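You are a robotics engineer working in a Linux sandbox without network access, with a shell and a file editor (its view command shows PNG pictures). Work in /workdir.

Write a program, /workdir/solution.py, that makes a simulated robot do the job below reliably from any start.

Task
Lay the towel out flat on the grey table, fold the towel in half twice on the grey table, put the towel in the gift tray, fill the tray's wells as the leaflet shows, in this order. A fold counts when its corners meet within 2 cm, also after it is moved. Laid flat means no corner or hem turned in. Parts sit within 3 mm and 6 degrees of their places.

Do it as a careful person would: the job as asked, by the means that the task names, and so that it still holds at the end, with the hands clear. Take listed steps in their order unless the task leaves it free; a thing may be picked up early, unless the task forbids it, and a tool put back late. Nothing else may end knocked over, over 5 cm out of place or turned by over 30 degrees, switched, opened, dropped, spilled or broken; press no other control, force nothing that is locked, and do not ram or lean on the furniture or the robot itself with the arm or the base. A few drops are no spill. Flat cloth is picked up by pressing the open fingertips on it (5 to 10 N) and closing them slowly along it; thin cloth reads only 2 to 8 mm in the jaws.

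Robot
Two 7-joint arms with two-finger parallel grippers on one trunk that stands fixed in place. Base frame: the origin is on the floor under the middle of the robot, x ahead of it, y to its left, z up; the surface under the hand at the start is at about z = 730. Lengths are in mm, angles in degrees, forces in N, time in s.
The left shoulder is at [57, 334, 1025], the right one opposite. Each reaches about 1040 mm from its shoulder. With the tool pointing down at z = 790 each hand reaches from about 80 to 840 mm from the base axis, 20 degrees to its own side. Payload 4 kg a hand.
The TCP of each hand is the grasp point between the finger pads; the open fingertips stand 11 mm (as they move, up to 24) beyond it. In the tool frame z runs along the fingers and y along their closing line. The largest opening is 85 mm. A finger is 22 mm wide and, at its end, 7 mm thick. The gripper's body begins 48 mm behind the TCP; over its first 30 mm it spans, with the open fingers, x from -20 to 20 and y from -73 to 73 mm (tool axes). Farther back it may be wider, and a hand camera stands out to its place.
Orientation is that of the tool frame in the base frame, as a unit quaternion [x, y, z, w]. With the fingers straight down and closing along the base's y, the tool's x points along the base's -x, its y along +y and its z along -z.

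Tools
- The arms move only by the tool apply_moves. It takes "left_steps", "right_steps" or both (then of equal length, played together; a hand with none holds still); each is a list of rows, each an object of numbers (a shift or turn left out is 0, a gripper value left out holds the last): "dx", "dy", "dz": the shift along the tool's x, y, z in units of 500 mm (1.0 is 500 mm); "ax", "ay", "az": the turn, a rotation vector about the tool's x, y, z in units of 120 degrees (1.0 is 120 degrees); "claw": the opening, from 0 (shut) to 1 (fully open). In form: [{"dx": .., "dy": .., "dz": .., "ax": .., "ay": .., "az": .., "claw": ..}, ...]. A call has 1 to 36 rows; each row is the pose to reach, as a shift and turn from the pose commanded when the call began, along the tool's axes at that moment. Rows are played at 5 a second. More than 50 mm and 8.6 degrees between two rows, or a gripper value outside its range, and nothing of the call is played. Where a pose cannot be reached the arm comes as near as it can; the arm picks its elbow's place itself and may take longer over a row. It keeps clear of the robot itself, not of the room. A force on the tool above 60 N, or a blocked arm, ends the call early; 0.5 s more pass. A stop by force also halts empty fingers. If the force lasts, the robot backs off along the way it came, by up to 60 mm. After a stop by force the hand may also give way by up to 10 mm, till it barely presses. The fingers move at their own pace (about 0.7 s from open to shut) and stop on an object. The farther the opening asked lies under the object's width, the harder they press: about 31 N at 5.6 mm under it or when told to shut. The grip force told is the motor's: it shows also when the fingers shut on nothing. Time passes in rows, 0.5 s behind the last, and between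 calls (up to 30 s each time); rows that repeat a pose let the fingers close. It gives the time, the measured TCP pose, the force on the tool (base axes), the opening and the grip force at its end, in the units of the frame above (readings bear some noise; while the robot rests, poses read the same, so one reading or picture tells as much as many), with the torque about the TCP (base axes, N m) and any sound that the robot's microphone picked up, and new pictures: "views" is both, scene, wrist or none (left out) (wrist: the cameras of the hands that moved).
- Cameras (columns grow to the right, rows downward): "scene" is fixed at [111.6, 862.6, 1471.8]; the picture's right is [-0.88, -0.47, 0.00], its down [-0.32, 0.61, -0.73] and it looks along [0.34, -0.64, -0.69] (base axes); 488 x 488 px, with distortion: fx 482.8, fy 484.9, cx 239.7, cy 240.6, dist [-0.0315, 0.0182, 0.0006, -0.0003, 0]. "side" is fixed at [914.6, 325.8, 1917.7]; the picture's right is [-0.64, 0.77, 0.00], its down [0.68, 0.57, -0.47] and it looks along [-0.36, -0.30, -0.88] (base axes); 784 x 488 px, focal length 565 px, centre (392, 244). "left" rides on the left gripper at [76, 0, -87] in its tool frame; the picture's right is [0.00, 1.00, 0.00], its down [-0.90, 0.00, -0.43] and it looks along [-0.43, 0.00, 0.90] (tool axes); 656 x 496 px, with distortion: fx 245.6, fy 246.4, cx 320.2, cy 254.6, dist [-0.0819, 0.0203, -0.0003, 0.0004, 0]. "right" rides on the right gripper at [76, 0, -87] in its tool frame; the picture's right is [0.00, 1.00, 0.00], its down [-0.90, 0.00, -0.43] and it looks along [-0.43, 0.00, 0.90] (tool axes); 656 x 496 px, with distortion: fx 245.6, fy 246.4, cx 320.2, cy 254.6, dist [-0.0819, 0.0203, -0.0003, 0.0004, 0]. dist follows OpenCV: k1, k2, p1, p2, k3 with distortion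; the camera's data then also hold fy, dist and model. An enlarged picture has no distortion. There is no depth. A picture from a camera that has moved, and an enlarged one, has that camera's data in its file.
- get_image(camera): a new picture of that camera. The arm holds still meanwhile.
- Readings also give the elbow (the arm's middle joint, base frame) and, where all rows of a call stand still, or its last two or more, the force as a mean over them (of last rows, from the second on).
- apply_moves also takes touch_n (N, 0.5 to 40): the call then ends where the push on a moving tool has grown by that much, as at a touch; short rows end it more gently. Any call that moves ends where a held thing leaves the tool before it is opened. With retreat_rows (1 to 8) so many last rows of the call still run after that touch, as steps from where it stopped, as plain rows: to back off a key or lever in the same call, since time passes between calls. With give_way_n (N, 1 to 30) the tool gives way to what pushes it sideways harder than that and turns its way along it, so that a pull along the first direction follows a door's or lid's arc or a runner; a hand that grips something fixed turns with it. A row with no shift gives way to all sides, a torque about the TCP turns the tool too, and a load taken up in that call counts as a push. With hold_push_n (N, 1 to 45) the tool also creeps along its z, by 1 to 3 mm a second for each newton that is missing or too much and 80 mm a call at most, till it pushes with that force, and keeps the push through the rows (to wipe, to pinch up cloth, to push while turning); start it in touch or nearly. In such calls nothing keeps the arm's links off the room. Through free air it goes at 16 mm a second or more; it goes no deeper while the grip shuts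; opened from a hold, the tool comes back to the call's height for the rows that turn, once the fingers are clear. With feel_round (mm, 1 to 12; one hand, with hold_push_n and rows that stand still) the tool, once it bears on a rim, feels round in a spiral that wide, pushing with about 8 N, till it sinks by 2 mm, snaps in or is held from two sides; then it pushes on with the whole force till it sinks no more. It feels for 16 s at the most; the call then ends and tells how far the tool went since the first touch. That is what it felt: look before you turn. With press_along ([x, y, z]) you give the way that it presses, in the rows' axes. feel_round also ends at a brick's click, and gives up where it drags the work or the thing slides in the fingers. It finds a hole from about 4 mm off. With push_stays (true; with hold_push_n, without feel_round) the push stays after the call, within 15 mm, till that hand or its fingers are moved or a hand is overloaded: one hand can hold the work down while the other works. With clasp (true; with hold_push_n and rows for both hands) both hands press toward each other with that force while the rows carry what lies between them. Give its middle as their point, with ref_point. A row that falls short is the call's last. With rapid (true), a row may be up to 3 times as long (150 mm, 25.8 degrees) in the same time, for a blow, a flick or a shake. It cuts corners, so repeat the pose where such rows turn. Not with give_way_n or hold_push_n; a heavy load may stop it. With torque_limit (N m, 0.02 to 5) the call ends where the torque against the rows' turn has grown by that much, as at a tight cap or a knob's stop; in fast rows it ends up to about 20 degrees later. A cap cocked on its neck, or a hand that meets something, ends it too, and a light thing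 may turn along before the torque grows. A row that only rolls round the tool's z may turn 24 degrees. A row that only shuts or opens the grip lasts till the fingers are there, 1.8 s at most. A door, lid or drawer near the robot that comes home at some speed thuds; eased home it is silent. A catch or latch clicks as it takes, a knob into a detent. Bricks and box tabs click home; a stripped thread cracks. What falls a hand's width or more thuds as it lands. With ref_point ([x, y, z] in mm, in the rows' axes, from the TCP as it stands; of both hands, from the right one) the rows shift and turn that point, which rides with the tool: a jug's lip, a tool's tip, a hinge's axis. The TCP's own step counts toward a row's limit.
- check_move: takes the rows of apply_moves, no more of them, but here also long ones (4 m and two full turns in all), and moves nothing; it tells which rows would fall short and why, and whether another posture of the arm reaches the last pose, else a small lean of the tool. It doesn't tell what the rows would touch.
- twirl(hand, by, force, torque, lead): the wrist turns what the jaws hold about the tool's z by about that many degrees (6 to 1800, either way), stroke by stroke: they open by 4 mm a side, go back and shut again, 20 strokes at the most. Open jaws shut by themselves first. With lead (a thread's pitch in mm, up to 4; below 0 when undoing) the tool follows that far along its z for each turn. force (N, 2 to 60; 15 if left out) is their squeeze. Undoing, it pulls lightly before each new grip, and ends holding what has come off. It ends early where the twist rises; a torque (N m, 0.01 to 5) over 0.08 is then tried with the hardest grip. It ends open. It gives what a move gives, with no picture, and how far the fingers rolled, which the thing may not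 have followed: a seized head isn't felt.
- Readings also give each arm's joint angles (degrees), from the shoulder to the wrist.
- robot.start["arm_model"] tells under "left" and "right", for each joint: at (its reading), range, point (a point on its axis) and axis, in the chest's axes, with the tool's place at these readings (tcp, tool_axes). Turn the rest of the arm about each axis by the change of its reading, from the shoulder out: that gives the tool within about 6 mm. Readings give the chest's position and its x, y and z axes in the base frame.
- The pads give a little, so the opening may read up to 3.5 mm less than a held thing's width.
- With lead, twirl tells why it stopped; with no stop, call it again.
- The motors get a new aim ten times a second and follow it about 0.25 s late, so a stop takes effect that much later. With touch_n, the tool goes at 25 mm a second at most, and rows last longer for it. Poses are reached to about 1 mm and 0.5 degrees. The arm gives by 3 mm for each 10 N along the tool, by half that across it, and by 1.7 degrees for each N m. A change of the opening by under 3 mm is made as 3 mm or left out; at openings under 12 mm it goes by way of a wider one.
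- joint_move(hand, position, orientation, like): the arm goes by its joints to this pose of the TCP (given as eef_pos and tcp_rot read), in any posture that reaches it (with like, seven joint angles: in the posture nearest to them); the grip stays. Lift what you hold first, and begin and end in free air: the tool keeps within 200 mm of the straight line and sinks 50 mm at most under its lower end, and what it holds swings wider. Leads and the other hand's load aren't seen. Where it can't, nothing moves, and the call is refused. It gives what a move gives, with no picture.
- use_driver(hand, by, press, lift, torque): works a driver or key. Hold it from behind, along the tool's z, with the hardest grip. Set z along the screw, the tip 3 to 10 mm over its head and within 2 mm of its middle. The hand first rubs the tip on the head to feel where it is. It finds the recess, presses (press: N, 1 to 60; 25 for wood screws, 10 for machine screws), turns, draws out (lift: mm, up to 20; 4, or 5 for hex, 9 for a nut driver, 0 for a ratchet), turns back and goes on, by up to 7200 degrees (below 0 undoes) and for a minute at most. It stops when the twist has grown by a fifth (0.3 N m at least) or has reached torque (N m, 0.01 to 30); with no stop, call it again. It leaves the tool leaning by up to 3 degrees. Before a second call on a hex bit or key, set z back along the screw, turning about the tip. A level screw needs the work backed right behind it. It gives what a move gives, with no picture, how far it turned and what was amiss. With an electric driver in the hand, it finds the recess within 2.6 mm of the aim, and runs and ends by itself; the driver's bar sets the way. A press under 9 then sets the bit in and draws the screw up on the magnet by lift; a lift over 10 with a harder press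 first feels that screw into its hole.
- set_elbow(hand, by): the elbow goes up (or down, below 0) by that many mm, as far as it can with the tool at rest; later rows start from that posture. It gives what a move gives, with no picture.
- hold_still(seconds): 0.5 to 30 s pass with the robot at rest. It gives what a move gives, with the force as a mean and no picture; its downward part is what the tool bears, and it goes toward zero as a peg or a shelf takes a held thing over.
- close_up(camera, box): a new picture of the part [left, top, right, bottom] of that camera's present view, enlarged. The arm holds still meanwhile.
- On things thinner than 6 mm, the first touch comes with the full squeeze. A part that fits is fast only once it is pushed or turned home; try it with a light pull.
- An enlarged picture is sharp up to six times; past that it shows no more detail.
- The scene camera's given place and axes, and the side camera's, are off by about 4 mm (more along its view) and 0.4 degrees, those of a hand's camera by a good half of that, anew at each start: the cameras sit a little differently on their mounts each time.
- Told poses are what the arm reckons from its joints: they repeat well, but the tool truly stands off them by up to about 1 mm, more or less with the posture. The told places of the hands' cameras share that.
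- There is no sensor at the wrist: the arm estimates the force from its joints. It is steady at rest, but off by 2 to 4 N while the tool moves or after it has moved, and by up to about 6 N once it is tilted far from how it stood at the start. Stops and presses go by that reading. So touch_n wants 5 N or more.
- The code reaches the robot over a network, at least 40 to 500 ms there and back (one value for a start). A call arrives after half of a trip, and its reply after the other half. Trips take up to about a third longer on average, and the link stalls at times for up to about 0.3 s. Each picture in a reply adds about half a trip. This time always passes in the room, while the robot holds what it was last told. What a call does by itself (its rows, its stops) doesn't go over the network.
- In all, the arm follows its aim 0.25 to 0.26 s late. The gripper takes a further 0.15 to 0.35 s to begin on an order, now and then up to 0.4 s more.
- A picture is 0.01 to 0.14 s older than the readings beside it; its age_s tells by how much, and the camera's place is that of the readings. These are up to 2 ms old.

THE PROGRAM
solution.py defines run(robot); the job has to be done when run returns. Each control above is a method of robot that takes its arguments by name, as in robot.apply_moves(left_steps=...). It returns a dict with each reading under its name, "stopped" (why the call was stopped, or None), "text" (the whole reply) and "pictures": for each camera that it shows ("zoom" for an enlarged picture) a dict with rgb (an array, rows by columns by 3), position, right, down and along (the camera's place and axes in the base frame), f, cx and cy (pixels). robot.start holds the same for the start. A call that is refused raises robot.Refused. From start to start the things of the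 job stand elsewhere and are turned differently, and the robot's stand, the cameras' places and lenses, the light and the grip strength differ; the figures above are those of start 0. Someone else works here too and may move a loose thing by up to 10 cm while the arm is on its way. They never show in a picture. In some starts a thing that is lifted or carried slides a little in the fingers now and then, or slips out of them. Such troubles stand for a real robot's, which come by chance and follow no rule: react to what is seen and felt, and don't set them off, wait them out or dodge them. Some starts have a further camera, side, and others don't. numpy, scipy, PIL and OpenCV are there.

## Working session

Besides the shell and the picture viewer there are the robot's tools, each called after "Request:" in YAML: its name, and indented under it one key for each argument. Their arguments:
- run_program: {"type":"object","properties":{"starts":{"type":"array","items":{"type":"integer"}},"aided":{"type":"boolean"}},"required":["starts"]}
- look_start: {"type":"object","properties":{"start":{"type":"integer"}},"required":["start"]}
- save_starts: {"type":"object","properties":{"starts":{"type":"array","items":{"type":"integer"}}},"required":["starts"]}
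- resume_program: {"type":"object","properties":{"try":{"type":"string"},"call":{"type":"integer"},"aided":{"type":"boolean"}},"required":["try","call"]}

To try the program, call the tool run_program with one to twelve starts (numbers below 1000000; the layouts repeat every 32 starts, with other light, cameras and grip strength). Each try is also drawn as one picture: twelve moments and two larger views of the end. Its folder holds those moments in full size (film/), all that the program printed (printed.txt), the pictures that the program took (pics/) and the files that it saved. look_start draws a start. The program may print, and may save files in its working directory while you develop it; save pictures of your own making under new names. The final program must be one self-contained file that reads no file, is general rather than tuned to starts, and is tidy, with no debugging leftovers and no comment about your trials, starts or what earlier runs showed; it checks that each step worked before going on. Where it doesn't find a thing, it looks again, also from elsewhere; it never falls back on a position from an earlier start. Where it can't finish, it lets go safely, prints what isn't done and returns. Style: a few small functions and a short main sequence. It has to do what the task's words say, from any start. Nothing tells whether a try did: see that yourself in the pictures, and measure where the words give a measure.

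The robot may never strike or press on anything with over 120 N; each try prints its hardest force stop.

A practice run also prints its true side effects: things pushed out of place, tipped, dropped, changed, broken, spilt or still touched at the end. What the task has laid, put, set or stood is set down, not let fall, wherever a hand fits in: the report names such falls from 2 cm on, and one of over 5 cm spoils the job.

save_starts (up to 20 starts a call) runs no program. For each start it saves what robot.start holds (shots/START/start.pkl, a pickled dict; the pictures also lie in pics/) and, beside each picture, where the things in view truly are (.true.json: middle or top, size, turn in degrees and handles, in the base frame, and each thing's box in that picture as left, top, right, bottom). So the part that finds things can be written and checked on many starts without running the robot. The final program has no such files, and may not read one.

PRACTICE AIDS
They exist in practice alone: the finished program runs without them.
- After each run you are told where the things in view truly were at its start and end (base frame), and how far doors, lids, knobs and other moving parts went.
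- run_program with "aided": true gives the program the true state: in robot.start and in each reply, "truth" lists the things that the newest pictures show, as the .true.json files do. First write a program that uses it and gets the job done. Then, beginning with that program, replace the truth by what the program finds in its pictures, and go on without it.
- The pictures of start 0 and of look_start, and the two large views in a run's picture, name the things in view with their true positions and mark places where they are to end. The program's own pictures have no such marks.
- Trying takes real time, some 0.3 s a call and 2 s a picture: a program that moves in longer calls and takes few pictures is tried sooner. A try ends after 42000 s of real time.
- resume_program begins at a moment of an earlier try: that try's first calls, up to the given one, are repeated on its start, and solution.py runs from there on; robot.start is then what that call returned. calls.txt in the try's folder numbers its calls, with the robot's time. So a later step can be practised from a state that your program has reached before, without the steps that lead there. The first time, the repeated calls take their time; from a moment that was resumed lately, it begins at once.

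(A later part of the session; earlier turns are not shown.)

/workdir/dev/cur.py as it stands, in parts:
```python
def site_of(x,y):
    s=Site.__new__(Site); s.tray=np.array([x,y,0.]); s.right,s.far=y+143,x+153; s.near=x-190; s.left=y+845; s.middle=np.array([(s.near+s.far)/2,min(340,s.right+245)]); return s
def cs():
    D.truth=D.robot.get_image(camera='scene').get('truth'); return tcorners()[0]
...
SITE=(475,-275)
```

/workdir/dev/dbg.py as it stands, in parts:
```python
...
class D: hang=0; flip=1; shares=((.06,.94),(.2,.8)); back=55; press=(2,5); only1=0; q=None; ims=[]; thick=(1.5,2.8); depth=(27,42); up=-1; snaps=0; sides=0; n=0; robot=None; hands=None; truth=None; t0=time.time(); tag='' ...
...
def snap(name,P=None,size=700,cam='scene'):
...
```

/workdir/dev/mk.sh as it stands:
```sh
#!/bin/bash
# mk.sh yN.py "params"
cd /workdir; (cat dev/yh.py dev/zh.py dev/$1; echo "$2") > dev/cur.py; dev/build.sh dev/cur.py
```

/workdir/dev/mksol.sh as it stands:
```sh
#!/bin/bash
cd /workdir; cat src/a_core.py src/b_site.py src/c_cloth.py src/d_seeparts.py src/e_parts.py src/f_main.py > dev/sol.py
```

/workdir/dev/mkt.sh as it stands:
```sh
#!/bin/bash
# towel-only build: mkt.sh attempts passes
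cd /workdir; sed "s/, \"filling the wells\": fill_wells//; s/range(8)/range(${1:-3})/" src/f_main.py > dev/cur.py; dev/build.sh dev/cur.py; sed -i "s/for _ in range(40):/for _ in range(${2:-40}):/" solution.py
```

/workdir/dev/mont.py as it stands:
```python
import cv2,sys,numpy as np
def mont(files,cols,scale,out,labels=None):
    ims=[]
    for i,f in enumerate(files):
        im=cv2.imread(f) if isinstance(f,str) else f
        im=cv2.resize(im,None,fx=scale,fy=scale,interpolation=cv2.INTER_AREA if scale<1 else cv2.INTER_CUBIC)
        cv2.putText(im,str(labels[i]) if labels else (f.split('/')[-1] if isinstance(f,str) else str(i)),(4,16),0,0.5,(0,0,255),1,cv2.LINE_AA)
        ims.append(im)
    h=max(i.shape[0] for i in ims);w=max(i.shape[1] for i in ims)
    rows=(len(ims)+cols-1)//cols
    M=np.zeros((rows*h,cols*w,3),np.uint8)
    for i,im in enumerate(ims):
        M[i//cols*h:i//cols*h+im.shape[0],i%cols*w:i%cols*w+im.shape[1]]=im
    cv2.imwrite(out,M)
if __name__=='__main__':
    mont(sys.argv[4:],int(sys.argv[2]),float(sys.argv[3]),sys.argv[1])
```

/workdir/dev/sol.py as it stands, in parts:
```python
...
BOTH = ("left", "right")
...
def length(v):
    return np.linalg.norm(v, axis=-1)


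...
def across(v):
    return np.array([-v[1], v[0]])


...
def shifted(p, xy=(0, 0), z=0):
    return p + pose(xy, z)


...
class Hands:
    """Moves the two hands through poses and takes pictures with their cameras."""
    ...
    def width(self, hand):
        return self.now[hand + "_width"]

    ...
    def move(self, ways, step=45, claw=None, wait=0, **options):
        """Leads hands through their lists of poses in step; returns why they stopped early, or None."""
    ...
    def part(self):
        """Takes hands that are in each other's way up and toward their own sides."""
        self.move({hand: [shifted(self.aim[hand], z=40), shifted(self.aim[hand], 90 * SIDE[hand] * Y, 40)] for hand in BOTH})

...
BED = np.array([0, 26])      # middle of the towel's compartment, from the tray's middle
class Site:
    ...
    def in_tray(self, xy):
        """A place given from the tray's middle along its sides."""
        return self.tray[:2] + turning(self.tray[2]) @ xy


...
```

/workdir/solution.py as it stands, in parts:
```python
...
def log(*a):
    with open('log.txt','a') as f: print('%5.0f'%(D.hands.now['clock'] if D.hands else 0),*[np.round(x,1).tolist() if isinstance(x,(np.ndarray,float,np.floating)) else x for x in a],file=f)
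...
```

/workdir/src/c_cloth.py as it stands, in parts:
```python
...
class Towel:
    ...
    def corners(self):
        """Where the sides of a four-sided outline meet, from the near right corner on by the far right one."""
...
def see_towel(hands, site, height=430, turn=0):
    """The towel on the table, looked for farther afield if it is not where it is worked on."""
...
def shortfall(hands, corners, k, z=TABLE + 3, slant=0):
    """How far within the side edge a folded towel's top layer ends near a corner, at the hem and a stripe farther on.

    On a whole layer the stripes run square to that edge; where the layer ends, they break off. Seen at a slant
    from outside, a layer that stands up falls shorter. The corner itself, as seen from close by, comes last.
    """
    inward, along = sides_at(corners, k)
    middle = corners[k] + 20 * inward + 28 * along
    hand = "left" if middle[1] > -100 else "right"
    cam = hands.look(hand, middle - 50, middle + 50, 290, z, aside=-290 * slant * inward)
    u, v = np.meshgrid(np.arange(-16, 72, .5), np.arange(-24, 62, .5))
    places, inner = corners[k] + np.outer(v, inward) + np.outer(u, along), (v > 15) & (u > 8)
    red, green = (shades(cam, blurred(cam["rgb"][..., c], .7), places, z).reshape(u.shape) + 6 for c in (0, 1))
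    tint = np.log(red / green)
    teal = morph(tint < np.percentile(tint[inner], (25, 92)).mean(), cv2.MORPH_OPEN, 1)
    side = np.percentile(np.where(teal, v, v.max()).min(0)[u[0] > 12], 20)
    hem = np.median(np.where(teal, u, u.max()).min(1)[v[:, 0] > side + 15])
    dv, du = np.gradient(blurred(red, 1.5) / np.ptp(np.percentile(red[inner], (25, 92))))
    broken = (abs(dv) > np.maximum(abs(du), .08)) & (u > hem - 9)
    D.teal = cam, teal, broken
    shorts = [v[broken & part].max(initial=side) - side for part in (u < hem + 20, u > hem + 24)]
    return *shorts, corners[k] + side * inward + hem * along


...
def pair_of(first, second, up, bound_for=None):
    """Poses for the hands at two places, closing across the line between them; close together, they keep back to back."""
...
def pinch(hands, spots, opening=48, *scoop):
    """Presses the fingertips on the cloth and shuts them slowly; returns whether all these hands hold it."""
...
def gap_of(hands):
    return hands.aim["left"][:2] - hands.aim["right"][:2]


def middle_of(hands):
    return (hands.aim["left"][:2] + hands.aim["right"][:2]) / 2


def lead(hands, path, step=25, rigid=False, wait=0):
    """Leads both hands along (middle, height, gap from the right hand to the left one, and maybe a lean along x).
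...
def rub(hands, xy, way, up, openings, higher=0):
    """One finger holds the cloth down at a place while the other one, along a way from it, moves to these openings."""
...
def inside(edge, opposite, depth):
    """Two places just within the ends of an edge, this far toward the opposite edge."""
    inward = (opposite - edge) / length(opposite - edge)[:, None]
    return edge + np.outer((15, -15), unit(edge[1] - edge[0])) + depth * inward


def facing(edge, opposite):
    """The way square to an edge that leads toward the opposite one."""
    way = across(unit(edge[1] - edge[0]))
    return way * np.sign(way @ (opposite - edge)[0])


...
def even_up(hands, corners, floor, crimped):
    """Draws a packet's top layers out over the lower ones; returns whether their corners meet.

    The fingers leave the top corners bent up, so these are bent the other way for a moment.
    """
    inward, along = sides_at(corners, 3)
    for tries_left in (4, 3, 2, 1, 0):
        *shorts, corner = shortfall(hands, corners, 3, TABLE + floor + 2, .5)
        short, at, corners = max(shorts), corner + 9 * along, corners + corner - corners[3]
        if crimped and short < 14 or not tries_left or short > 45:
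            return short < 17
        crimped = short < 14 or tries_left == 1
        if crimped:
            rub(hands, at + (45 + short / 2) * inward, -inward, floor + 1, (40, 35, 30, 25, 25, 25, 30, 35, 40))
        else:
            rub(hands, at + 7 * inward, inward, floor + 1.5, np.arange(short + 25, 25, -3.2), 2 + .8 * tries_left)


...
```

```bash
cd /workdir; python3 - <<'E'
p='src/c_cloth.py'; s=open(p).read()
a="""        crimped = short < 14 or tries_left == 1
        if crimped:
            rub(hands, at + (45 + short / 2) * inward, -inward, floor + 1, (40, 35, 30, 25, 25, 25, 30, 35, 40))
"""
assert a in s
s=s.replace(a,"""        if not crimped and (short < 14 or tries_left == 2):
            rub(hands, at + (45 + short / 2) * inward, -inward, floor + 1, (40, 35, 30, 25, 25, 25, 30, 35, 40))
            crimped = True
""")
open(p,'w').write(s)
E
cat > dev/lf.py <<'E'
import sys,re,glob
run=sys.argv[1]; only=sys.argv[2].split(',') if len(sys.argv)>2 else None
for d in sorted(glob.glob(f'/workdir/runs/{run}_start*'),key=lambda d:int(d.split('start')[1])):
    s=d.split('start')[1]
    if only and s not in only: continue
    out=[];n=0;fold=0
    for l in open(d+'/log.txt'):
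        l=re.sub(r'\s+',' ',l.strip()); t,_,l=l.partition(' ')
        if l.startswith('hem '): n+=1; fold=0
        elif l.startswith('shake_out'): out.append('sh'); fold=0
        elif l.startswith('smooth'): out.append('sm')
        elif l.startswith('views'):
            m=re.match(r'views #(\d+) (\[.*?\]) open (\S+) ?(.*)',l)
            if not fold: out.append('\n  %d passes'%n); n=0
            fold=1
            if m and float(m[3])>.7: out.append('FLAT'+m[2].replace(' ','')+m[3])
            elif m: out.append('| #%s %s'%(m[1],m[4].split(' true')[0]))
        elif l.startswith('short'):
            m=re.match(r'short \S+ (\d) (\S+) true (.*)',l)
            if not m: out.append(l); continue
            if 'max' in m[3]: out.append('%s=%s'%(m[2],m[3].split('max ')[1])); last=m[3].split(' max')[0]
            else: out.append(m[2])
        elif l.startswith('pinch') and fold: out.append('w'+'/'.join('%.0f'%float(x) for x in re.findall(r'w (\S+)',l)))
        elif l.startswith('C swept'): out.append('\n   ')
        elif l.startswith('even'): out.append('(%s) %s;'%(last,l[5:].replace('True','ok').replace('False','NO')))
        elif l.startswith('in tray'): out.append('tray' if 'True' in l or ' 1 ' in l else l)
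        elif l.startswith(('SHORT','CRASH')): out.append('\n  '+l[:170]+'\n  ')
        elif l.startswith('STOP'): out.append('STOP' if 'held thing' in l else '\n  '+l[:150]+'\n  ')
        elif l.startswith(('fold2','out_of','drawn False','fill','fish','stand_up','grasp failed')): out.append(l[:40])
        elif l.startswith('END'): out.append(('%d passes '%n if n else '')+'END %ss/%s'%(t,l.split()[-1]))
    print(s,' '.join(out))
E
python3 dev/lf.py 135 64,87 2>&1 | tail -3; dev/mkt.sh 1 16; echo "D.force=1" >> solution.py
```

```text
87 
  3 passes FLAT[292,408,293,410]0.99 w3/3 | #126 0,-8 -3,7 short s19 0 [9.5, 7.0] true 1,0,5 1,8,4 short s20 3 [1.5, 0.0] true -3,2,1 0,9,1 | #138 6,9 -30,-13 short s23 0 [0.0, 0.5] true 8,5,3 2,-3,1 short s24 3 [10.0, 7.5] true -2,9,1 27,-1,1 | #150 6,9 -30,-11 short s27 0 [0.0, 0.5] true 9,6,3 2,-2,1 short s28 3 [8.0, 7.5] true -1,6,1 28,-3,1 | #162 7,7 -28,-11 short s31 0 [0.5, 0.0] true 9,5,2 2,-2,1 short s32 3 [9.5, 7.5] true -2,7,1 25,-3,1 STOP | #174 8,6 -27,-8 short s35 0 [0.5, 0.0] true 9,5,2 1,-1,1 short s36 3 [10.0, 11.0] true 1,7,1 27,-2,1 w4/6 
    fold2 True short s38 3 [20.5, 20.0] true 10,18,10 5,0,7 -1,19,1 26,4,1 w6/5 short s41 3 [33.0, 30.5] true 9,28,13 9,4,13 27,-5,7 -3,31,6 tray END 539s/1189
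```

Request:
run_program:
  starts: [66,68,70,72,74,76,79,80,82,99,107,115]
  aided: true

```text
start 66: the program ran to its end; ended at 610 s after 260 calls; force stops 0; side effects: none; picture: runs/139_start66/film.png
truly, at the start (base frame, mm): towel middle [548.0, 311.0, 758.0], its own corners [[507.0, 412.0, 740.0], [512.0, 295.0, 731.0], [506.0, 214.0, 732.0], [636.0, 366.0, 735.0]], 18% lying open; grey table top [665.0, 205.0, 730.0], turned -90.0 degrees; gift tray top [525.0, -99.0, 735.0], turned -90.0 degrees; cedar block middle [736.0, 401.0, 752.0], turned -174.0 degrees; cedar block middle [609.0, 543.0, 752.0], turned 125.0 degrees; soap bar middle [431.0, 669.0, 752.0], turned -126.0 degrees; teal mending spool middle [667.0, 510.0, 753.0], turned 28.0 degrees; yellow mending spool middle [651.0, 598.0, 753.0], turned 160.0 degrees; cream mending spool middle [449.0, 567.0, 753.0], turned 78.0 degrees; gift tray middle [525.0, -125.0, 745.0], turned -90.0 degrees
truly, at the end (base frame, mm): towel middle [511.0, -100.0, 740.0], its own corners [[418.0, -27.0, 745.0], [420.0, -27.0, 749.0], [424.0, -13.0, 745.0], [416.0, -30.0, 737.0]], 26% lying open; grey table top [665.0, 205.0, 730.0], turned -90.0 degrees; gift tray top [525.0, -99.0, 735.0], turned -90.0 degrees; cedar block middle [475.0, 609.0, 752.0], turned -148.0 degrees; cedar block middle [626.0, 669.0, 752.0], turned 134.0 degrees; soap bar middle [431.0, 669.0, 752.0], turned -126.0 degrees; teal mending spool middle [565.0, 623.0, 753.0], turned 40.0 degrees; yellow mending spool middle [651.0, 598.0, 753.0], turned 160.0 degrees; cream mending spool middle [385.0, 608.0, 753.0], turned 88.0 degrees; hand wheel middle [400.0, -410.0, 761.0], turned 90.0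 degrees; thumb nut middle [400.0, -480.0, 736.0], turned -90.0 degrees; stretcher middle [580.0, -382.0, 747.0], turned 0.0 degrees; gift tray middle [525.0, -125.0, 745.0], turned -90.0 degrees; thumb nut middle [400.0, -540.0, 736.0], turned -90.0 degrees; loom beam middle [574.0, -440.0, 743.0], turned -90.0 degrees; heddle block middle [400.0, -600.0, 762.0], turned -90.0 degrees
Done: the folded towel is in the gift tray and the six wells are filled.

start 68: the program ran to its end; ended at 382 s after 191 calls; force stops 0; side effects: none; picture: runs/139_start68/film.png
truly, at the start (base frame, mm): towel middle [569.0, 74.0, 756.0], its own corners [[527.0, 192.0, 745.0], [528.0, 81.0, 736.0], [494.0, -27.0, 741.0], [644.0, 123.0, 731.0]], 19% lying open; grey table top [615.0, 5.0, 730.0], turned -90.0 degrees; gift tray top [475.0, -299.0, 735.0], turned -90.0 degrees; cedar block middle [641.0, 275.0, 752.0], turned -147.0 degrees; cedar block middle [519.0, 275.0, 752.0], turned 43.0 degrees; soap bar middle [356.0, 403.0, 752.0], turned -13.0 degrees; teal mending spool middle [304.0, 482.0, 753.0], turned -87.0 degrees; yellow mending spool middle [521.0, 414.0, 753.0], turned -144.0 degrees; cream mending spool middle [453.0, 486.0, 753.0], turned 178.0 degrees; gift tray leaflet middle [809.0, -231.0, 863.0], turned -90.0 degrees; gift tray middle [475.0, -325.0, 745.0], turned -90.0 degrees
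truly, at the end (base frame, mm): towel middle [463.0, -321.0, 740.0], its own corners [[362.0, -252.0, 738.0], [367.0, -252.0, 736.0], [362.0, -259.0, 741.0], [364.0, -256.0, 739.0]], 25% lying open; grey table top [615.0, 5.0, 730.0], turned -90.0 degrees; gift tray top [475.0, -299.0, 735.0], turned -90.0 degrees; cedar block middle [729.0, 282.0, 752.0], turned -146.0 degrees; cedar block middle [444.0, 402.0, 752.0], turned 60.0 degrees; soap bar middle [356.0, 403.0, 752.0], turned -13.0 degrees; teal mending spool middle [304.0, 482.0, 753.0], turned -87.0 degrees; yellow mending spool middle [521.0, 414.0, 753.0], turned -144.0 degrees; cream mending spool middle [453.0, 486.0, 753.0], turned 178.0 degrees; gift tray middle [475.0, -325.0, 745.0], turned -90.0 degrees
Done: the folded towel is in the gift tray and the six wells are filled.

start 70: the program ran to its end; ended at 681 s after 288 calls; force stops 0; side effects: none; picture: runs/139_start70/film.png
truly, at the start (base frame, mm): towel middle [497.0, -68.0, 756.0], its own corners [[511.0, 44.0, 731.0], [452.0, -47.0, 731.0], [393.0, -111.0, 743.0], [596.0, -40.0, 731.0]], 21% lying open; grey table top [565.0, -45.0, 730.0], turned -90.0 degrees; gift tray top [425.0, -349.0, 735.0], turned -90.0 degrees; cedar block middle [327.0, 319.0, 752.0], turned -8.0 degrees; cedar block middle [381.0, 304.0, 752.0], turned 8.0 degrees; soap bar middle [298.0, 372.0, 752.0], turned 112.0 degrees; teal mending spool middle [658.0, 248.0, 753.0], turned 84.0 degrees; yellow mending spool middle [512.0, 356.0, 753.0], turned -8.0 degrees; cream mending spool middle [717.0, 111.0, 753.0], turned 107.0 degrees; gift tray leaflet middle [734.0, -264.0, 863.0], turned -79.0 degrees; gift tray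 middle [425.0, -375.0, 745.0], turned -90.0 degrees
truly, at the end (base frame, mm): towel middle [436.0, 1.0, 733.0], its own corners [[522.0, -193.0, 732.0], [524.0, 192.0, 731.0], [282.0, 198.0, 731.0], [339.0, -197.0, 731.0]], 82% lying open; grey table top [565.0, -45.0, 730.0], turned -90.0 degrees; gift tray top [425.0, -349.0, 735.0], turned -90.0 degrees; cedar block middle [463.0, 421.0, 752.0], turned 6.0 degrees; cedar block middle [405.0, 360.0, 752.0], turned 19.0 degrees; soap bar middle [298.0, 372.0, 752.0], turned 112.0 degrees; teal mending spool middle [658.0, 248.0, 753.0], turned 84.0 degrees; yellow mending spool middle [512.0, 356.0, 753.0], turned -8.0 degrees; cream mending spool middle [717.0, 111.0, 753.0], turned 107.0 degrees; gift tray leaflet middle [734.0, -264.0, 863.0], turned -79.0 degrees; gift tray middle [425.0, -375.0, 745.0], turned -90.0 degrees
Not done: folding and packing the towel (the towel would not lie flat).

start 72: the program ran to its end; ended at 786 s after 356 calls; force stops 0; side effects: none; picture: runs/139_start72/film.png
truly, at the start (base frame, mm): towel middle [512.0, -74.0, 753.0], its own corners [[466.0, 21.0, 731.0], [477.0, -107.0, 731.0], [470.0, -168.0, 731.0], [554.0, -23.0, 731.0]], 20% lying open; grey table top [565.0, -95.0, 730.0], turned -90.0 degrees; gift tray top [425.0, -399.0, 735.0], turned -90.0 degrees; cedar block middle [286.0, 85.0, 752.0], turned -86.0 degrees; cedar block middle [644.0, 177.0, 752.0], turned 35.0 degrees; soap bar middle [619.0, 256.0, 752.0], turned 178.0 degrees; teal mending spool middle [498.0, 390.0, 753.0], turned -44.0 degrees; yellow mending spool middle [390.0, 300.0, 753.0], turned -80.0 degrees; cream mending spool middle [566.0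, 161.0, 753.0], turned 22.0 degrees; gift tray middle [425.0, -425.0, 745.0], turned -90.0 degrees; gift tray leaflet middle [739.0, -194.0, 863.0], turned -82.0 degrees
truly, at the end (base frame, mm): towel middle [408.0, -407.0, 740.0], its own corners [[313.0, -338.0, 737.0], [311.0, -336.0, 739.0], [308.0, -336.0, 744.0], [312.0, -341.0, 749.0]], 26% lying open; grey table top [565.0, -95.0, 730.0], turned -90.0 degrees; gift tray top [425.0, -399.0, 735.0], turned -90.0 degrees; cedar block middle [481.0, 304.0, 752.0], turned -59.0 degrees; cedar block middle [675.0, 183.0, 752.0], turned 36.0 degrees; soap bar middle [615.0, 304.0, 752.0], turned -177.0 degrees; teal mending spool middle [498.0, 390.0, 753.0], turned -44.0 degrees; yellow mending spool middle [390.0, 300.0, 753.0], turned -80.0 degrees; cream mending spool middle [675.0, 92.0, 753.0], turned 19.0 degrees; gift tray middle [425.0, -425.0, 745.0], turned -90.0 degrees; gift tray leaflet middle [739.0, -194.0, 863.0], turned -82.0 degrees
Done: the folded towel is in the gift tray and the six wells are filled.

start 74: the program ran to its end; ended at 402 s after 202 calls; force stops 0; side effects: none; picture: runs/139_start74/film.png
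truly, at the start (base frame, mm): towel middle [529.0, -1.0, 752.0], its own corners [[543.0, 108.0, 731.0], [473.0, 2.0, 731.0], [445.0, -109.0, 752.0], [581.0, 41.0, 731.0]], 19% lying open; grey table top [615.0, -45.0, 730.0], turned -90.0 degrees; gift tray top [475.0, -349.0, 735.0], turned -90.0 degrees; cedar block middle [582.0, 382.0, 752.0], turned 70.0 degrees; cedar block middle [477.0, 401.0, 752.0], turned -97.0 degrees; soap bar middle [672.0, 275.0, 752.0], turned -9.0 degrees; teal mending spool middle [544.0, 319.0, 753.0], turned 126.0 degrees; yellow mending spool middle [595.0, 210.0, 753.0], turned 148.0 degrees; cream mending spool middle [443.0, 236.0, 753.0], turned -51.0 degrees; gift tray leaflet middle [753.0, -226.0, 863.0], turned -95.0 degrees; gift tray middle [475.0, -375.0, 745.0], turned -90.0 degrees
truly, at the end (base frame, mm): towel middle [452.0, -349.0, 740.0], its own corners [[354.0, -276.0, 737.0], [353.0, -283.0, 736.0], [361.0, -279.0, 745.0], [362.0, -279.0, 740.0]], 26% lying open; grey table top [615.0, -45.0, 730.0], turned -90.0 degrees; gift tray top [475.0, -349.0, 735.0], turned -90.0 degrees; cedar block middle [582.0, 382.0, 752.0], turned 70.0 degrees; cedar block middle [477.0, 401.0, 752.0], turned -97.0 degrees; soap bar middle [727.0, 298.0, 752.0], turned -7.0 degrees; teal mending spool middle [667.0, 359.0, 753.0], turned 130.0 degrees; yellow mending spool middle [727.0, 209.0, 753.0], turned 150.0 degrees; cream mending spool middle [397.0, 359.0, 753.0], turned -32.0 degrees; gift tray middle [475.0, -375.0, 745.0], turned -90.0 degrees; gift tray leaflet middle [753.0, -226.0, 863.0], turned -95.0 degrees
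Done: the folded towel is in the gift tray and the six wells are filled.

start 76: the program ran to its end; ended at 418 s after 209 calls; force stops 0; side effects: none; picture: runs/139_start76/film.png
truly, at the start (base frame, mm): towel middle [399.0, -152.0, 751.0], its own corners [[354.0, -34.0, 731.0], [392.0, -148.0, 733.0], [337.0, -254.0, 736.0], [493.0, -93.0, 731.0]], 23% lying open; grey table top [515.0, -145.0, 730.0], turned -90.0 degrees; gift tray top [375.0, -449.0, 735.0], turned -90.0 degrees; cedar block middle [535.0, 218.0, 752.0], turned -171.0 degrees; cedar block middle [334.0, 240.0, 752.0], turned 19.0 degrees; soap bar middle [699.0, 83.0, 752.0], turned 82.0 degrees; teal mending spool middle [238.0, 108.0, 753.0], turned 129.0 degrees; yellow mending spool middle [597.0, 104.0, 753.0], turned 122.0 degrees; cream mending spool middle [407.0, 266.0, 753.0], turned -132.0 degrees; gift tray leaflet middle [684.0, -277.0, 863.0], turned -99.0 degrees; gift tray middle [375.0, -475.0, 745.0], turned -90.0 degrees
truly, at the end (base frame, mm): towel middle [362.0, -401.0, 740.0], its own corners [[299.0, -300.0, 736.0], [289.0, -311.0, 738.0], [302.0, -302.0, 743.0], [294.0, -307.0, 750.0]], 25% lying open; grey table top [515.0, -145.0, 730.0], turned -90.0 degrees; gift tray top [376.0, -418.0, 735.0], turned -95.0 degrees; cedar block middle [550.0, 263.0, 752.0], turned -166.0 degrees; cedar block middle [334.0, 240.0, 752.0], turned 19.0 degrees; soap bar middle [699.0, 83.0, 752.0], turned 82.0 degrees; teal mending spool middle [475.0, 308.0, 753.0], turned 177.0 degrees; yellow mending spool middle [627.0, 129.0, 753.0], turned 125.0 degrees; cream mending spool middle [407.0, 266.0, 753.0], turned -132.0 degrees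; gift tray middle [374.0, -444.0, 745.0], turned -95.0 degrees; gift tray leaflet middle [684.0, -277.0, 863.0], turned -99.0 degrees
Done: the folded towel is in the gift tray and the six wells are filled.

start 79: the program ran to its end; ended at 551 s after 264 calls; force stops 0; side effects: none; picture: runs/139_start79/film.png
truly, at the start (base frame, mm): towel middle [509.0, -169.0, 753.0], its own corners [[426.0, -63.0, 731.0], [470.0, -189.0, 731.0], [468.0, -260.0, 739.0], [511.0, -106.0, 732.0]], 20% lying open; grey table top [565.0, -145.0, 730.0], turned -90.0 degrees; gift tray top [425.0, -449.0, 735.0], turned -90.0 degrees; cedar block middle [596.0, 209.0, 752.0], turned 168.0 degrees; cedar block middle [357.0, 260.0, 752.0], turned -132.0 degrees; soap bar middle [635.0, 139.0, 752.0], turned 155.0 degrees; teal mending spool middle [498.0, 160.0, 753.0], turned -165.0 degrees; yellow mending spool middle [446.0, 299.0, 753.0], turned -41.0 degrees; cream mending spool middle [556.0, 112.0, 753.0], turned 116.0 degrees; gift tray leaflet middle [683.0, -301.0, 863.0], turned -90.0 degrees; gift tray middle [425.0, -475.0, 745.0], turned -90.0 degrees
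truly, at the end (base frame, mm): towel middle [413.0, -445.0, 740.0], its own corners [[329.0, -365.0, 754.0], [326.0, -357.0, 746.0], [327.0, -359.0, 740.0], [329.0, -361.0, 736.0]], 26% lying open; grey table top [565.0, -145.0, 730.0], turned -90.0 degrees; gift tray top [425.0, -449.0, 735.0], turned -90.0 degrees; cedar block middle [615.0, 261.0, 752.0], turned 174.0 degrees; cedar block middle [357.0, 260.0, 752.0], turned -132.0 degrees; soap bar middle [677.0, 155.0, 752.0], turned 158.0 degrees; teal mending spool middle [526.0, 262.0, 753.0], turned -152.0 degrees; yellow mending spool middle [446.0, 299.0, 753.0], turned -41.0 degrees; cream mending spool middle [677.0, 66.0, 753.0], turned 117.0 degrees; gift tray leaflet middle [690.0, -302.0, 863.0], turned -91.0 degrees; gift tray middle [425.0, -475.0, 745.0], turned -90.0 degrees
Done: the folded towel is in the gift tray and the six wells are filled.

start 80: the program ran to its end; ended at 319 s after 135 calls; force stops 0; side effects: none; picture: runs/139_start80/film.png
truly, at the start (base frame, mm): towel middle [545.0, 59.0, 757.0], its own corners [[509.0, 163.0, 738.0], [496.0, 37.0, 731.0], [498.0, -39.0, 776.0], [592.0, 143.0, 731.0]], 19% lying open; grey table top [615.0, -45.0, 730.0], turned -90.0 degrees; gift tray top [475.0, -349.0, 735.0], turned -90.0 degrees; cedar block middle [468.0, 249.0, 752.0], turned 12.0 degrees; cedar block middle [328.0, 255.0, 752.0], turned -162.0 degrees; soap bar middle [386.0, 358.0, 752.0], turned -95.0 degrees; teal mending spool middle [403.0, 244.0, 753.0], turned 106.0 degrees; yellow mending spool middle [589.0, 261.0, 753.0], turned -16.0 degrees; cream mending spool middle [710.0, 337.0, 753.0], turned -107.0 degrees;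 gift tray middle [475.0, -375.0, 745.0], turned -90.0 degrees; gift tray leaflet middle [781.0, -303.0, 863.0], turned -100.0 degrees
truly, at the end (base frame, mm): towel middle [476.0, -17.0, 733.0], its own corners [[378.0, -170.0, 732.0], [378.0, -158.0, 732.0], [381.0, 139.0, 731.0], [377.0, 127.0, 731.0]], 51% lying open; grey table top [615.0, -45.0, 730.0], turned -90.0 degrees; gift tray top [475.0, -349.0, 735.0], turned -90.0 degrees; cedar block middle [530.0, 418.0, 752.0], turned 33.0 degrees; cedar block middle [336.0, 417.0, 752.0], turned -130.0 degrees; soap bar middle [386.0, 358.0, 752.0], turned -95.0 degrees; teal mending spool middle [471.0, 359.0, 753.0], turned 124.0 degrees; yellow mending spool middle [590.0, 359.0, 753.0], turned -6.0 degrees; cream mending spool middle [710.0, 337.0, 753.0], turned -107.0 degrees; gift tray middle [475.0, -375.0, 745.0], turned -90.0 degrees; hand wheel middle [350.0, -660.0, 761.0], turned 90.0 degrees; stretcher middle [530.0, -632.0, 747.0], turned 0.0 degrees
Not done: folding and packing the towel (the towel would not lie flat, fold evenly and stay so in the tray).

start 82: the program ran to its end; ended at 624 s after 290 calls; force stops 0; side effects: none; picture: runs/139_start82/film.png
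truly, at the start (base frame, mm): towel middle [403.0, -114.0, 753.0], its own corners [[364.0, -22.0, 731.0], [364.0, -145.0, 731.0], [377.0, -246.0, 748.0], [490.0, -91.0, 731.0]], 19% lying open; grey table top [515.0, -145.0, 730.0], turned -90.0 degrees; gift tray top [375.0, -449.0, 735.0], turned -90.0 degrees; cedar block middle [251.0, 187.0, 752.0], turned 45.0 degrees; cedar block middle [484.0, 92.0, 752.0], turned -65.0 degrees; soap bar middle [550.0, 121.0, 752.0], turned 113.0 degrees; teal mending spool middle [343.0, 165.0, 753.0], turned 164.0 degrees; yellow mending spool middle [469.0, 266.0, 753.0], turned -75.0 degrees; cream mending spool middle [239.0, 10.0, 753.0], turned -137.0 degrees; gift tray leaflet middle [706.0, -390.0, 863.0], turned -87.0 degrees; gift tray middle [375.0, -475.0, 745.0], turned -90.0 degrees
truly, at the end (base frame, mm): towel middle [359.0, -431.0, 740.0], its own corners [[288.0, -335.0, 738.0], [279.0, -345.0, 737.0], [275.0, -340.0, 743.0], [278.0, -342.0, 752.0]], 26% lying open; grey table top [515.0, -145.0, 730.0], turned -90.0 degrees; gift tray top [376.0, -444.0, 735.0], turned -91.0 degrees; cedar block middle [626.0, 186.0, 752.0], turned 69.0 degrees; cedar block middle [628.0, 80.0, 752.0], turned -59.0 degrees; soap bar middle [704.0, 109.0, 752.0], turned 119.0 degrees; teal mending spool middle [386.0, 277.0, 753.0], turned 178.0 degrees; yellow mending spool middle [469.0, 266.0, 753.0], turned -75.0 degrees; cream mending spool middle [552.0, 261.0, 753.0], turned -90.0 degrees; gift tray middle [375.0, -470.0, 745.0], turned -91.0 degrees
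Done: the folded towel is in the gift tray and the six wells are filled.

start 99: the program ran to its end; ended at 317 s after 167 calls; force stops 0; side effects: none; picture: runs/139_start99/film.png
truly, at the start (base frame, mm): towel middle [675.0, 51.0, 756.0], its own corners [[648.0, 166.0, 736.0], [631.0, 41.0, 731.0], [614.0, -52.0, 731.0], [761.0, 128.0, 733.0]], 22% lying open; grey table top [715.0, 55.0, 730.0], turned -90.0 degrees; gift tray top [575.0, -249.0, 735.0], turned -90.0 degrees; cedar block middle [554.0, 425.0, 752.0], turned 3.0 degrees; cedar block middle [487.0, 315.0, 752.0], turned 121.0 degrees; soap bar middle [626.0, 477.0, 752.0], turned -93.0 degrees; teal mending spool middle [434.0, 370.0, 753.0], turned 70.0 degrees; yellow mending spool middle [624.0, 384.0, 753.0], turned -119.0 degrees; cream mending spool middle [789.0, 290.0, 753.0], turned 73.0 degrees; gift tray middle [575.0, -275.0, 745.0], turned -90.0 degrees
truly, at the end (base frame, mm): towel middle [585.0, 130.0, 732.0], its own corners [[453.0, 330.0, 732.0], [428.0, -48.0, 736.0], [723.0, -66.0, 731.0], [738.0, 301.0, 745.0]], 91% lying open; grey table top [715.0, 55.0, 730.0], turned -90.0 degrees; gift tray top [575.0, -249.0, 735.0], turned -90.0 degrees; cedar block middle [527.0, 456.0, 752.0], turned 7.0 degrees; cedar block middle [481.0, 515.0, 752.0], turned 148.0 degrees; soap bar middle [626.0, 477.0, 752.0], turned -93.0 degrees; teal mending spool middle [436.0, 456.0, 753.0], turned 84.0 degrees; yellow mending spool middle [556.0, 516.0, 753.0], turned -109.0 degrees; cream mending spool middle [736.0, 471.0, 753.0], turned 88.0 degrees; gift tray leaflet middle [894.0, -218.0, 863.0], turned -80.0 degrees
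Not done: folding and packing the towel (the towel would not lie flat, fold evenly and stay so in the tray).

start 107: the program ran to its end; ended at 246 s after 137 calls; force stops 0; side effects: none; picture: runs/139_start107/film.png
truly, at the start (base frame, mm): towel middle [471.0, 316.0, 756.0], its own corners [[419.0, 425.0, 735.0], [435.0, 302.0, 731.0], [428.0, 191.0, 733.0], [506.0, 394.0, 736.0]], 20% lying open; grey table top [565.0, 305.0, 730.0], turned -90.0 degrees; gift tray top [425.0, 1.0, 735.0], turned -90.0 degrees; cedar block middle [458.0, 727.0, 752.0], turned -41.0 degrees; cedar block middle [310.0, 525.0, 752.0], turned -30.0 degrees; soap bar middle [491.0, 544.0, 752.0], turned -54.0 degrees; teal mending spool middle [300.0, 594.0, 753.0], turned 26.0 degrees; yellow mending spool middle [681.0, 698.0, 753.0], turned -70.0 degrees; cream mending spool middle [394.0, 652.0, 753.0], turned 168.0 degrees; gift tray middle [425.0, -25.0, 745.0], turned -90.0 degrees; gift tray leaflet middle [707.0, 217.0, 863.0], turned -86.0 degrees; stretcher middle [480.0, -282.0, 747.0], turned 0.0 degrees; hand wheel middle [300.0, -310.0, 761.0], turned 90.0 degrees
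truly, at the end (base frame, mm): towel middle [411.0, 377.0, 731.0], its own corners [[561.0, 580.0, 736.0], [556.0, 171.0, 731.0], [261.0, 169.0, 733.0], [271.0, 583.0, 731.0]], 99% lying open; grey table top [565.0, 305.0, 730.0], turned -90.0 degrees; gift tray top [426.0, -1.0, 735.0], turned -91.0 degrees; cedar block middle [458.0, 727.0, 752.0], turned -41.0 degrees; cedar block middle [543.0, 700.0, 752.0], turned -29.0 degrees; soap bar middle [677.0, 550.0, 752.0], turned -61.0 degrees; teal mending spool middle [287.0, 699.0, 753.0], turned 53.0 degrees; yellow mending spool middle [681.0, 698.0, 753.0], turned -70.0 degrees; cream mending spool middle [376.0, 700.0, 753.0], turned 174.0 degrees; gift tray leaflet middle [707.0, 217.0, 863.0], turned -86.0 degrees
Not done: folding and packing the towel (the towel would not lie flat, fold evenly and stay so in the tray).

start 115: the program ran to its end; ended at 408 s after 207 calls; force stops 0; side effects: none; picture: runs/139_start115/film.png
truly, at the start (base frame, mm): towel middle [655.0, 48.0, 754.0], its own corners [[632.0, 175.0, 731.0], [611.0, 33.0, 731.0], [566.0, -81.0, 736.0], [753.0, 91.0, 749.0]], 21% lying open; grey table top [715.0, 55.0, 730.0], turned -90.0 degrees; gift tray top [575.0, -249.0, 735.0], turned -90.0 degrees; cedar block middle [525.0, 372.0, 752.0], turned -154.0 degrees; cedar block middle [676.0, 504.0, 752.0], turned -70.0 degrees; soap bar middle [816.0, 382.0, 752.0], turned -81.0 degrees; teal mending spool middle [703.0, 414.0, 753.0], turned 175.0 degrees; yellow mending spool middle [493.0, 306.0, 753.0], turned -145.0 degrees; cream mending spool middle [536.0, 515.0, 753.0], turned -84.0 degrees; gift tray middle [575.0, -275.0, 745.0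], turned -90.0 degrees
truly, at the end (base frame, mm): towel middle [547.0, -247.0, 740.0], its own corners [[456.0, -172.0, 740.0], [460.0, -172.0, 738.0], [458.0, -182.0, 743.0], [467.0, -186.0, 741.0]], 25% lying open; grey table top [715.0, 55.0, 730.0], turned -90.0 degrees; gift tray top [575.0, -249.0, 735.0], turned -90.0 degrees; cedar block middle [583.0, 455.0, 752.0], turned -145.0 degrees; cedar block middle [676.0, 504.0, 752.0], turned -70.0 degrees; soap bar middle [816.0, 382.0, 752.0], turned -81.0 degrees; teal mending spool middle [748.0, 453.0, 753.0], turned 178.0 degrees; yellow mending spool middle [479.0, 453.0, 753.0], turned -126.0 degrees; cream mending spool middle [536.0, 515.0, 753.0], turned -84.0 degrees; gift tray middle [575.0, -275.0, 745.0], turned -90.0 degrees
Done: the folded towel is in the gift tray and the six wells are filled.
```

```bash
cd /workdir; python3 dev/lf.py 139
```

```text
66 
  6 passes FLAT[294,418,299,421]1.00 w3/3 | #160 -2,-7 3,5 2/1 6/6 | #173 -7,0 3,1 2/0 2/1 w8/4 
    25/20=21 24/20=20 10/8=14 2/4=8 (4,0,9 -2,-1,6 1,2,2 3,1,1) ok #220; w7/10 26/22=28 18/18=22 13/14=20 (2,8,19 0,8,15 5,-6,15 -1,11,7) ok #257; tray END 609s/1534
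68 
  3 passes FLAT[297,409,290,419]1.00 w3/3 | #110 -7,-2 3,-3 4/4 2/2 w4/4 
    23/24=21 17/18=18 14/16=17 12/14=14 5/12=7 (3,2,6 0,4,4 0,0,3 5,0,1) ok #164; w8/8 10/11=9 (-3,3,11 -1,0,9 -3,-3,8 1,-3,6) ok #188; tray END 381s/1047
70 sh 16 passes END 681s/1753
72 grasp failed left [285.7, 84.5, 746.0, 9 STOP STOP 
  13 passes FLAT[297,410,292,410]0.98 w3/3 | #282 3,2 -2,-2 0/2 5/5 | #295 2,-5 -3,0 0/3 0/0 w4/4 
    16/54=18 (9,7,17 0,-3,12 4,-3,3 7,0,1) NO #322; w9/8 15/20=17 8/8=12 (-8,-1,19 -12,-6,14 -9,-6,9 -7,-4,7) ok #353; tray END 786s/2173
74 
  3 passes FLAT[293,410,296,415]1.00 w3/3 | #129 -1,0 0,-5 4/4 0/3 w5/11 
    14/14=12 10/12=9 11/12=9 (-8,5,7 -9,-3,3 -8,-1,2) ok #169; w7/6 32/36=26 7/50=12 (10,3,15 11,3,10 3,0,7 2,7,6) NO #199; tray END 402s/1032
76 sm 
  2 passes FLAT[296,408,295,416]0.99 w3/3 | #100 0,2 2,-2 0/0 1/2 w10/5 
    33/26=32 32/26=30 20/19=23 18/21=17 18/24=23 (-1,10,21 0,9,2 -1,18,1 1,-1,1) NO #154; w13/7 34/30=33 24/24=28 21/24=28 20/24=26 6/17=16 (5,1,20 12,-4,13 1,6,8 9,-5,6) NO #206; tray END 418s/1052
79 
  4 passes FLAT[292,406,293,411]0.99 w3/3 | #138 0,-9 -1,4 11/8 0/0 | #151 0,-5 -1,4 6/6 0/1 | #164 0,-5 -1,4 7/7 0/0 | #177 -3,-1 -5,-1 2/4 0/1 w6/4 
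    28/22=28 25/19=26 15/14=19 10/10=17 (-7,0,17 -8,-7,12 -6,-7,4 -1,-5,1) ok #224; w9/8 20/16=19 15/12=17 14/12=18 (4,7,24 0,0,16 2,1,10 4,3,6) ok #261; tray END 551s/1274
80 
  4 passes FLAT[293,401,294,414]0.99 w2/2 | #131 0,-12 4,12 END 318s/835
82 grasp failed left [344.3, 162.5, 748.0,  STOP 
  4 passes FLAT[292,408,294,411]0.99 w3/3 | #195 1,2 -3,0 2/2 2/3 w4/11 
    15/11=18 12/10=16 11/10=14 (-8,0,14 -10,-8,11 -5,-6,2 -4,-7,2) ok #235; w7/7 31/26=33 18/16=22 21/19=24 16/16=22 8/14=18 (1,2,22 -1,1,13 10,-4,8 2,5,7) ok #287; tray END 624s/1404
99 STOP 
  SHORT l [690, 243, 733, 270, 0, 0] at [693, 248, 745, 270] r [690, -23, 733, -90, 0, 0] at [690, -24, 732, -90] est axes: [[1.0, 0.0, 0.0], [0.0, 1.0, 0.0], [0.0, 0.0, 1.
   
  SHORT l [693, 248, 815, 270, 0, 0] at [690, 244, 802, 270] r [690, -24, 802, -90, 0, 0] at [691, -24, 802, -90] s: [[1.0, 0.0, -0.0001], [0.0, 1.0, 0.0], [0.0001, 0.0, 1.
   
  4 passes FLAT[290,402,289,411]0.99 w7/3 
  SHORT r [454, 138, 930, -185, 0, 0] at [454, 138, 898, -185] he arm can: row 3 (row 3: the arm would meet the other arm; short by 33.0 mm and 0.0 degrees) right joints al
   END 317s/800
107 grasp failed left [301.5, 595.0, 748.0,  
  3 passes FLAT[291,405,290,411]0.99 
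  SHORT l [544, 378, 771, 181, 0, 0] at [544, 378, 770, 180] r [281, 376, 773, -179, 16, 0] at [281, 376, 804, -179] arm can: row 15 (row 15: the arm would meet the other a
   
  SHORT l [544, 378, 726, 181, 0, 0] at [544, 378, 762, 181] r [281, 376, 728, -179, 16, 0] at [282, 376, 750, -179] he arm can: row 1 (row 1: the arm would meet the other 
   w48/48 END 246s/574
115 
  3 passes FLAT[299,408,302,422]0.99 w2/2 | #112 -5,2 1,-8 7/6 0/3 w3/6 
    16/16=16 16/16=15 15/15=16 10/12=13 (10,2,15 3,6,9 5,-5,5 10,-3,4) ok #159; w6/9 22/18=16 19/18=18 42/15=17 10/54=17 (9,5,13 18,10,11 8,-4,10 12,-4,8) NO #204; tray END 407s/1146
```

```bash
cd /workdir; f=""; for s in 72 74 115; do for n in $(grep -E "short s[0-9]+ 3 ([0-9]+/[45][0-9]|4[0-9]/)" runs/139_start$s/log.txt | awk '{print $3}'); do f="$f runs/139_start$s/${n}_short.png"; done; done; for s in 76 82; do f="$f $(ls runs/139_start$s/s*_short.png | tail -5 | sed -n '1p;5p')"; done; python3 dev/mont.py m.jpg 4 1 $f; tail -3 runs/139_start80/log.txt; grep -E "short" runs/139_start76/log.txt | tail -10; grep -E "short" runs/139_start82/log.txt | tail -5
```

```text
  296   drawn True 2.3 2.3
  313 views #131 [205, 283, 203, 306] open 0.51 0,-12 4,12 true 12.0
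  318 END real 835
  260   short s18 3 33/26 true -8,28,20 -9,0,14 -6,3,8 -4,2,1 max 32
  274   short s19 3 32/26 true -8,27,21 -8,0,8 -6,7,4 -4,6,1 max 30
  288   short s20 3 20/19 true -3,13,22 -1,8,3 -2,0,2 -2,13,1 max 23
  302   short s21 3 18/21 true -6,13,13 -4,-1,4 -3,5,3 -4,14,1 max 17
  316   short s22 3 18/24 true -1,10,21 0,9,2 -1,18,1 1,-1,1 max 23
  368   short s25 3 34/30 true -5,30,18 -2,13,11 -7,28,8 2,0,6 max 33
  380   short s26 3 24/24 true -3,20,17 0,9,10 -7,25,8 4,-1,6 max 28
  392   short s27 3 21/24 true -2,16,17 0,9,9 -7,23,8 4,-2,6 max 28
  404   short s28 3 20/24 true 1,13,18 3,7,9 -4,20,8 7,-2,6 max 26
  416   short s29 3 6/17 true 5,1,20 12,-4,13 1,6,8 9,-5,6 max 16
  567   short s44 3 31/26 true -7,28,15 -6,14,13 7,-1,10 0,15,6 max 33
  580   short s45 3 18/16 true -5,12,21 -7,12,16 -2,12,7 4,0,7 max 22
  592   short s46 3 21/19 true -5,16,21 -6,14,16 4,-1,7 -1,14,6 max 24
  610   short s47 3 16/16 true -4,11,21 -4,8,17 0,10,8 5,-1,7 max 22
  622   short s48 3 8/14 true 1,2,22 -1,1,13 10,-4,8 2,5,7 max 18
```

View /workdir/m.jpg

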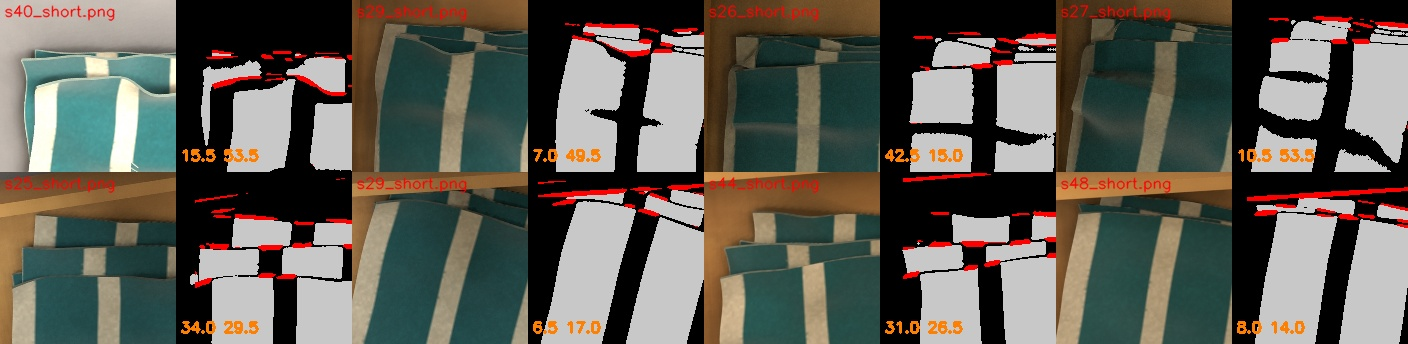

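```bash
cd /workdir; python3 - <<'E'
p='src/c_cloth.py'; s=open(p).read()
a="""    broken = (abs(dv) > np.maximum(abs(du), .08)) & (u > hem - 9)
"""
assert a in s
s=s.replace(a,"""    broken = ndimage.binary_opening((abs(dv) > np.maximum(abs(du), .08)) & (u > hem - 9), np.ones((1, 9)))
""")
open(p,'w').write(s)
E
cat > dev/r3.py <<'E'
def rel(tag,pic=None):
    h=D.hands
    if pic is not None: snap(tag,(*pic,750),260,CAM)
    c=cs()
    if c is None: return log(tag,'none')
    if not hasattr(D,'o'): D.o=np.argsort(-c[:,2])
    c=c[D.o]; near=min(BOTH,key=lambda k:h.aim[k][0]); log(tag,*['%d,%d,%d'%tuple(v) for v in (c-c[-1]).round()],'| from hand %d'%(c[-1,1]-h.aim[near][1]),'max %d'%max(length(a-b) for a in c for b in c),'w',h.width('left'),h.width('right'))
def run(robot):
    h=Hands(robot); site=site_of(*SITE); D.folding=1; rel('0')
    crease, hems = see_towel(h, site).corners()[np.array([[0, 1], [3, 2]])]
    goal, way = site.in_tray(BED - (10, 42+56-DEPTH)), -Y
    pinch(h, pair_of(*inside(crease, hems, DEPTH), UP, goal), OPEN, facing(crease, hems), LOWER); nr=lambda:min((h.aim[k][:2] for k in BOTH),key=lambda p:p[0])+(0,40)*1
    rel('pinch',nr())
    start, gap = middle_of(h), gap_of(h); square = length(gap) * across(way) * np.sign(across(way) @ gap)
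    lead(h,[(start + 12 * way, 30, gap), (start + 40 * way, 62, gap)],15,rigid=True); rel('up',nr())
    lead(h,[(goal - back * way, up, square) for back, up in PATH[:2]],15,rigid=True); rel('rim')
    lead(h,[(goal - back * way, up, square) for back, up in PATH[2:]],15,rigid=True); rel('down',nr())
    RELEASE(h); h.move({hand: shifted(h.aim[hand], z=90) for hand in BOTH}, step=20); p=nr(); h.part(); rel('free',p)
DEPTH,OPEN,UP,LOWER=56,68,.5,3.5; CAM='scene'; PATH=((170, 62), (110, 62), (50, 48), (20, 30), (0, 19))
def RELEASE(h): h.move({hand: h.aim[hand] for hand in BOTH}, claw=70, wait=2)
E
dev/mk.sh r3.py "SITE=(475,-375)"; ls runs/139_start74/pics | head -5; cat runs/139_start74/pics/000_s*.json | head -c 700
```

```text
000_left.json
000_left.png
000_right.json
000_right.png
000_scene.json
{"position": [824.4, 623.5, 1741.4], "right": [-0.9069, 0.4214, 0.0], "down": [0.3292, 0.7086, -0.6241], "along": [-0.263, -0.566, -0.7813], "f": 447.7, "cx": 239.7, "cy": 240.6, "fy": 449.6, "dist": [-0.0315, 0.0182, 0.0006, -0.0003, 0], "model": "radial", "age_s": 0.103}{"position": [-75.2, 1133.9, 1409.4], "right": [-0.9001, -0.4356, 0.0], "down": [-0.1972, 0.4075, -0.8917], "along": [0.3884, -0.8026, -0.4527], "f": 670.4, "cx": 392.0, "cy": 244.0, "age_s": 0.105}
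```

Request:
resume_program:
  try: "139_start74"
  call: 169
  aided: true

```text
start 74: the program ran to its end; ended at 374 s after 25 calls; force stops 0; side effects: none; picture: runs/140_start74/film.png
truly, at the start (base frame, mm): towel middle [529.0, -1.0, 752.0], its own corners [[543.0, 108.0, 731.0], [473.0, 2.0, 731.0], [445.0, -109.0, 752.0], [581.0, 41.0, 731.0]], 19% lying open; grey table top [615.0, -45.0, 730.0], turned -90.0 degrees; gift tray top [475.0, -349.0, 735.0], turned -90.0 degrees; cedar block middle [582.0, 382.0, 752.0], turned 70.0 degrees; cedar block middle [477.0, 401.0, 752.0], turned -97.0 degrees; soap bar middle [672.0, 275.0, 752.0], turned -9.0 degrees; teal mending spool middle [544.0, 319.0, 753.0], turned 126.0 degrees; yellow mending spool middle [595.0, 210.0, 753.0], turned 148.0 degrees; cream mending spool middle [443.0, 236.0, 753.0], turned -51.0 degrees; gift tray leaflet middle [753.0, -226.0, 863.0], turned -95.0 degrees; gift tray middle [475.0, -375.0, 745.0], turned -90.0 degrees
truly, at the end (base frame, mm): towel middle [460.0, -361.0, 740.0], its own corners [[356.0, -290.0, 739.0], [356.0, -292.0, 737.0], [358.0, -315.0, 746.0], [362.0, -301.0, 743.0]], 25% lying open; grey table top [615.0, -45.0, 730.0], turned -90.0 degrees; gift tray top [475.0, -349.0, 735.0], turned -90.0 degrees; cedar block middle [582.0, 382.0, 752.0], turned 70.0 degrees; cedar block middle [477.0, 401.0, 752.0], turned -97.0 degrees; soap bar middle [727.0, 298.0, 752.0], turned -7.0 degrees; teal mending spool middle [667.0, 359.0, 753.0], turned 130.0 degrees; yellow mending spool middle [727.0, 209.0, 753.0], turned 150.0 degrees; cream mending spool middle [397.0, 359.0, 753.0], turned -32.0 degrees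; gift tray middle [475.0, -375.0, 745.0], turned -90.0 degrees; stretcher middle [530.0, -632.0, 747.0], turned 0.0 degrees; loom beam middle [524.0, -690.0, 743.0], turned -90.0 degrees; hand wheel middle [350.0, -660.0, 761.0], turned 90.0 degrees; cross rail middle [530.0, -748.0, 736.0], turned 0.0 degrees; gift tray leaflet middle [753.0, -226.0, 863.0], turned -95.0 degrees; keeper strip middle [530.0, -800.0, 735.0], turned -90.0 degrees
```

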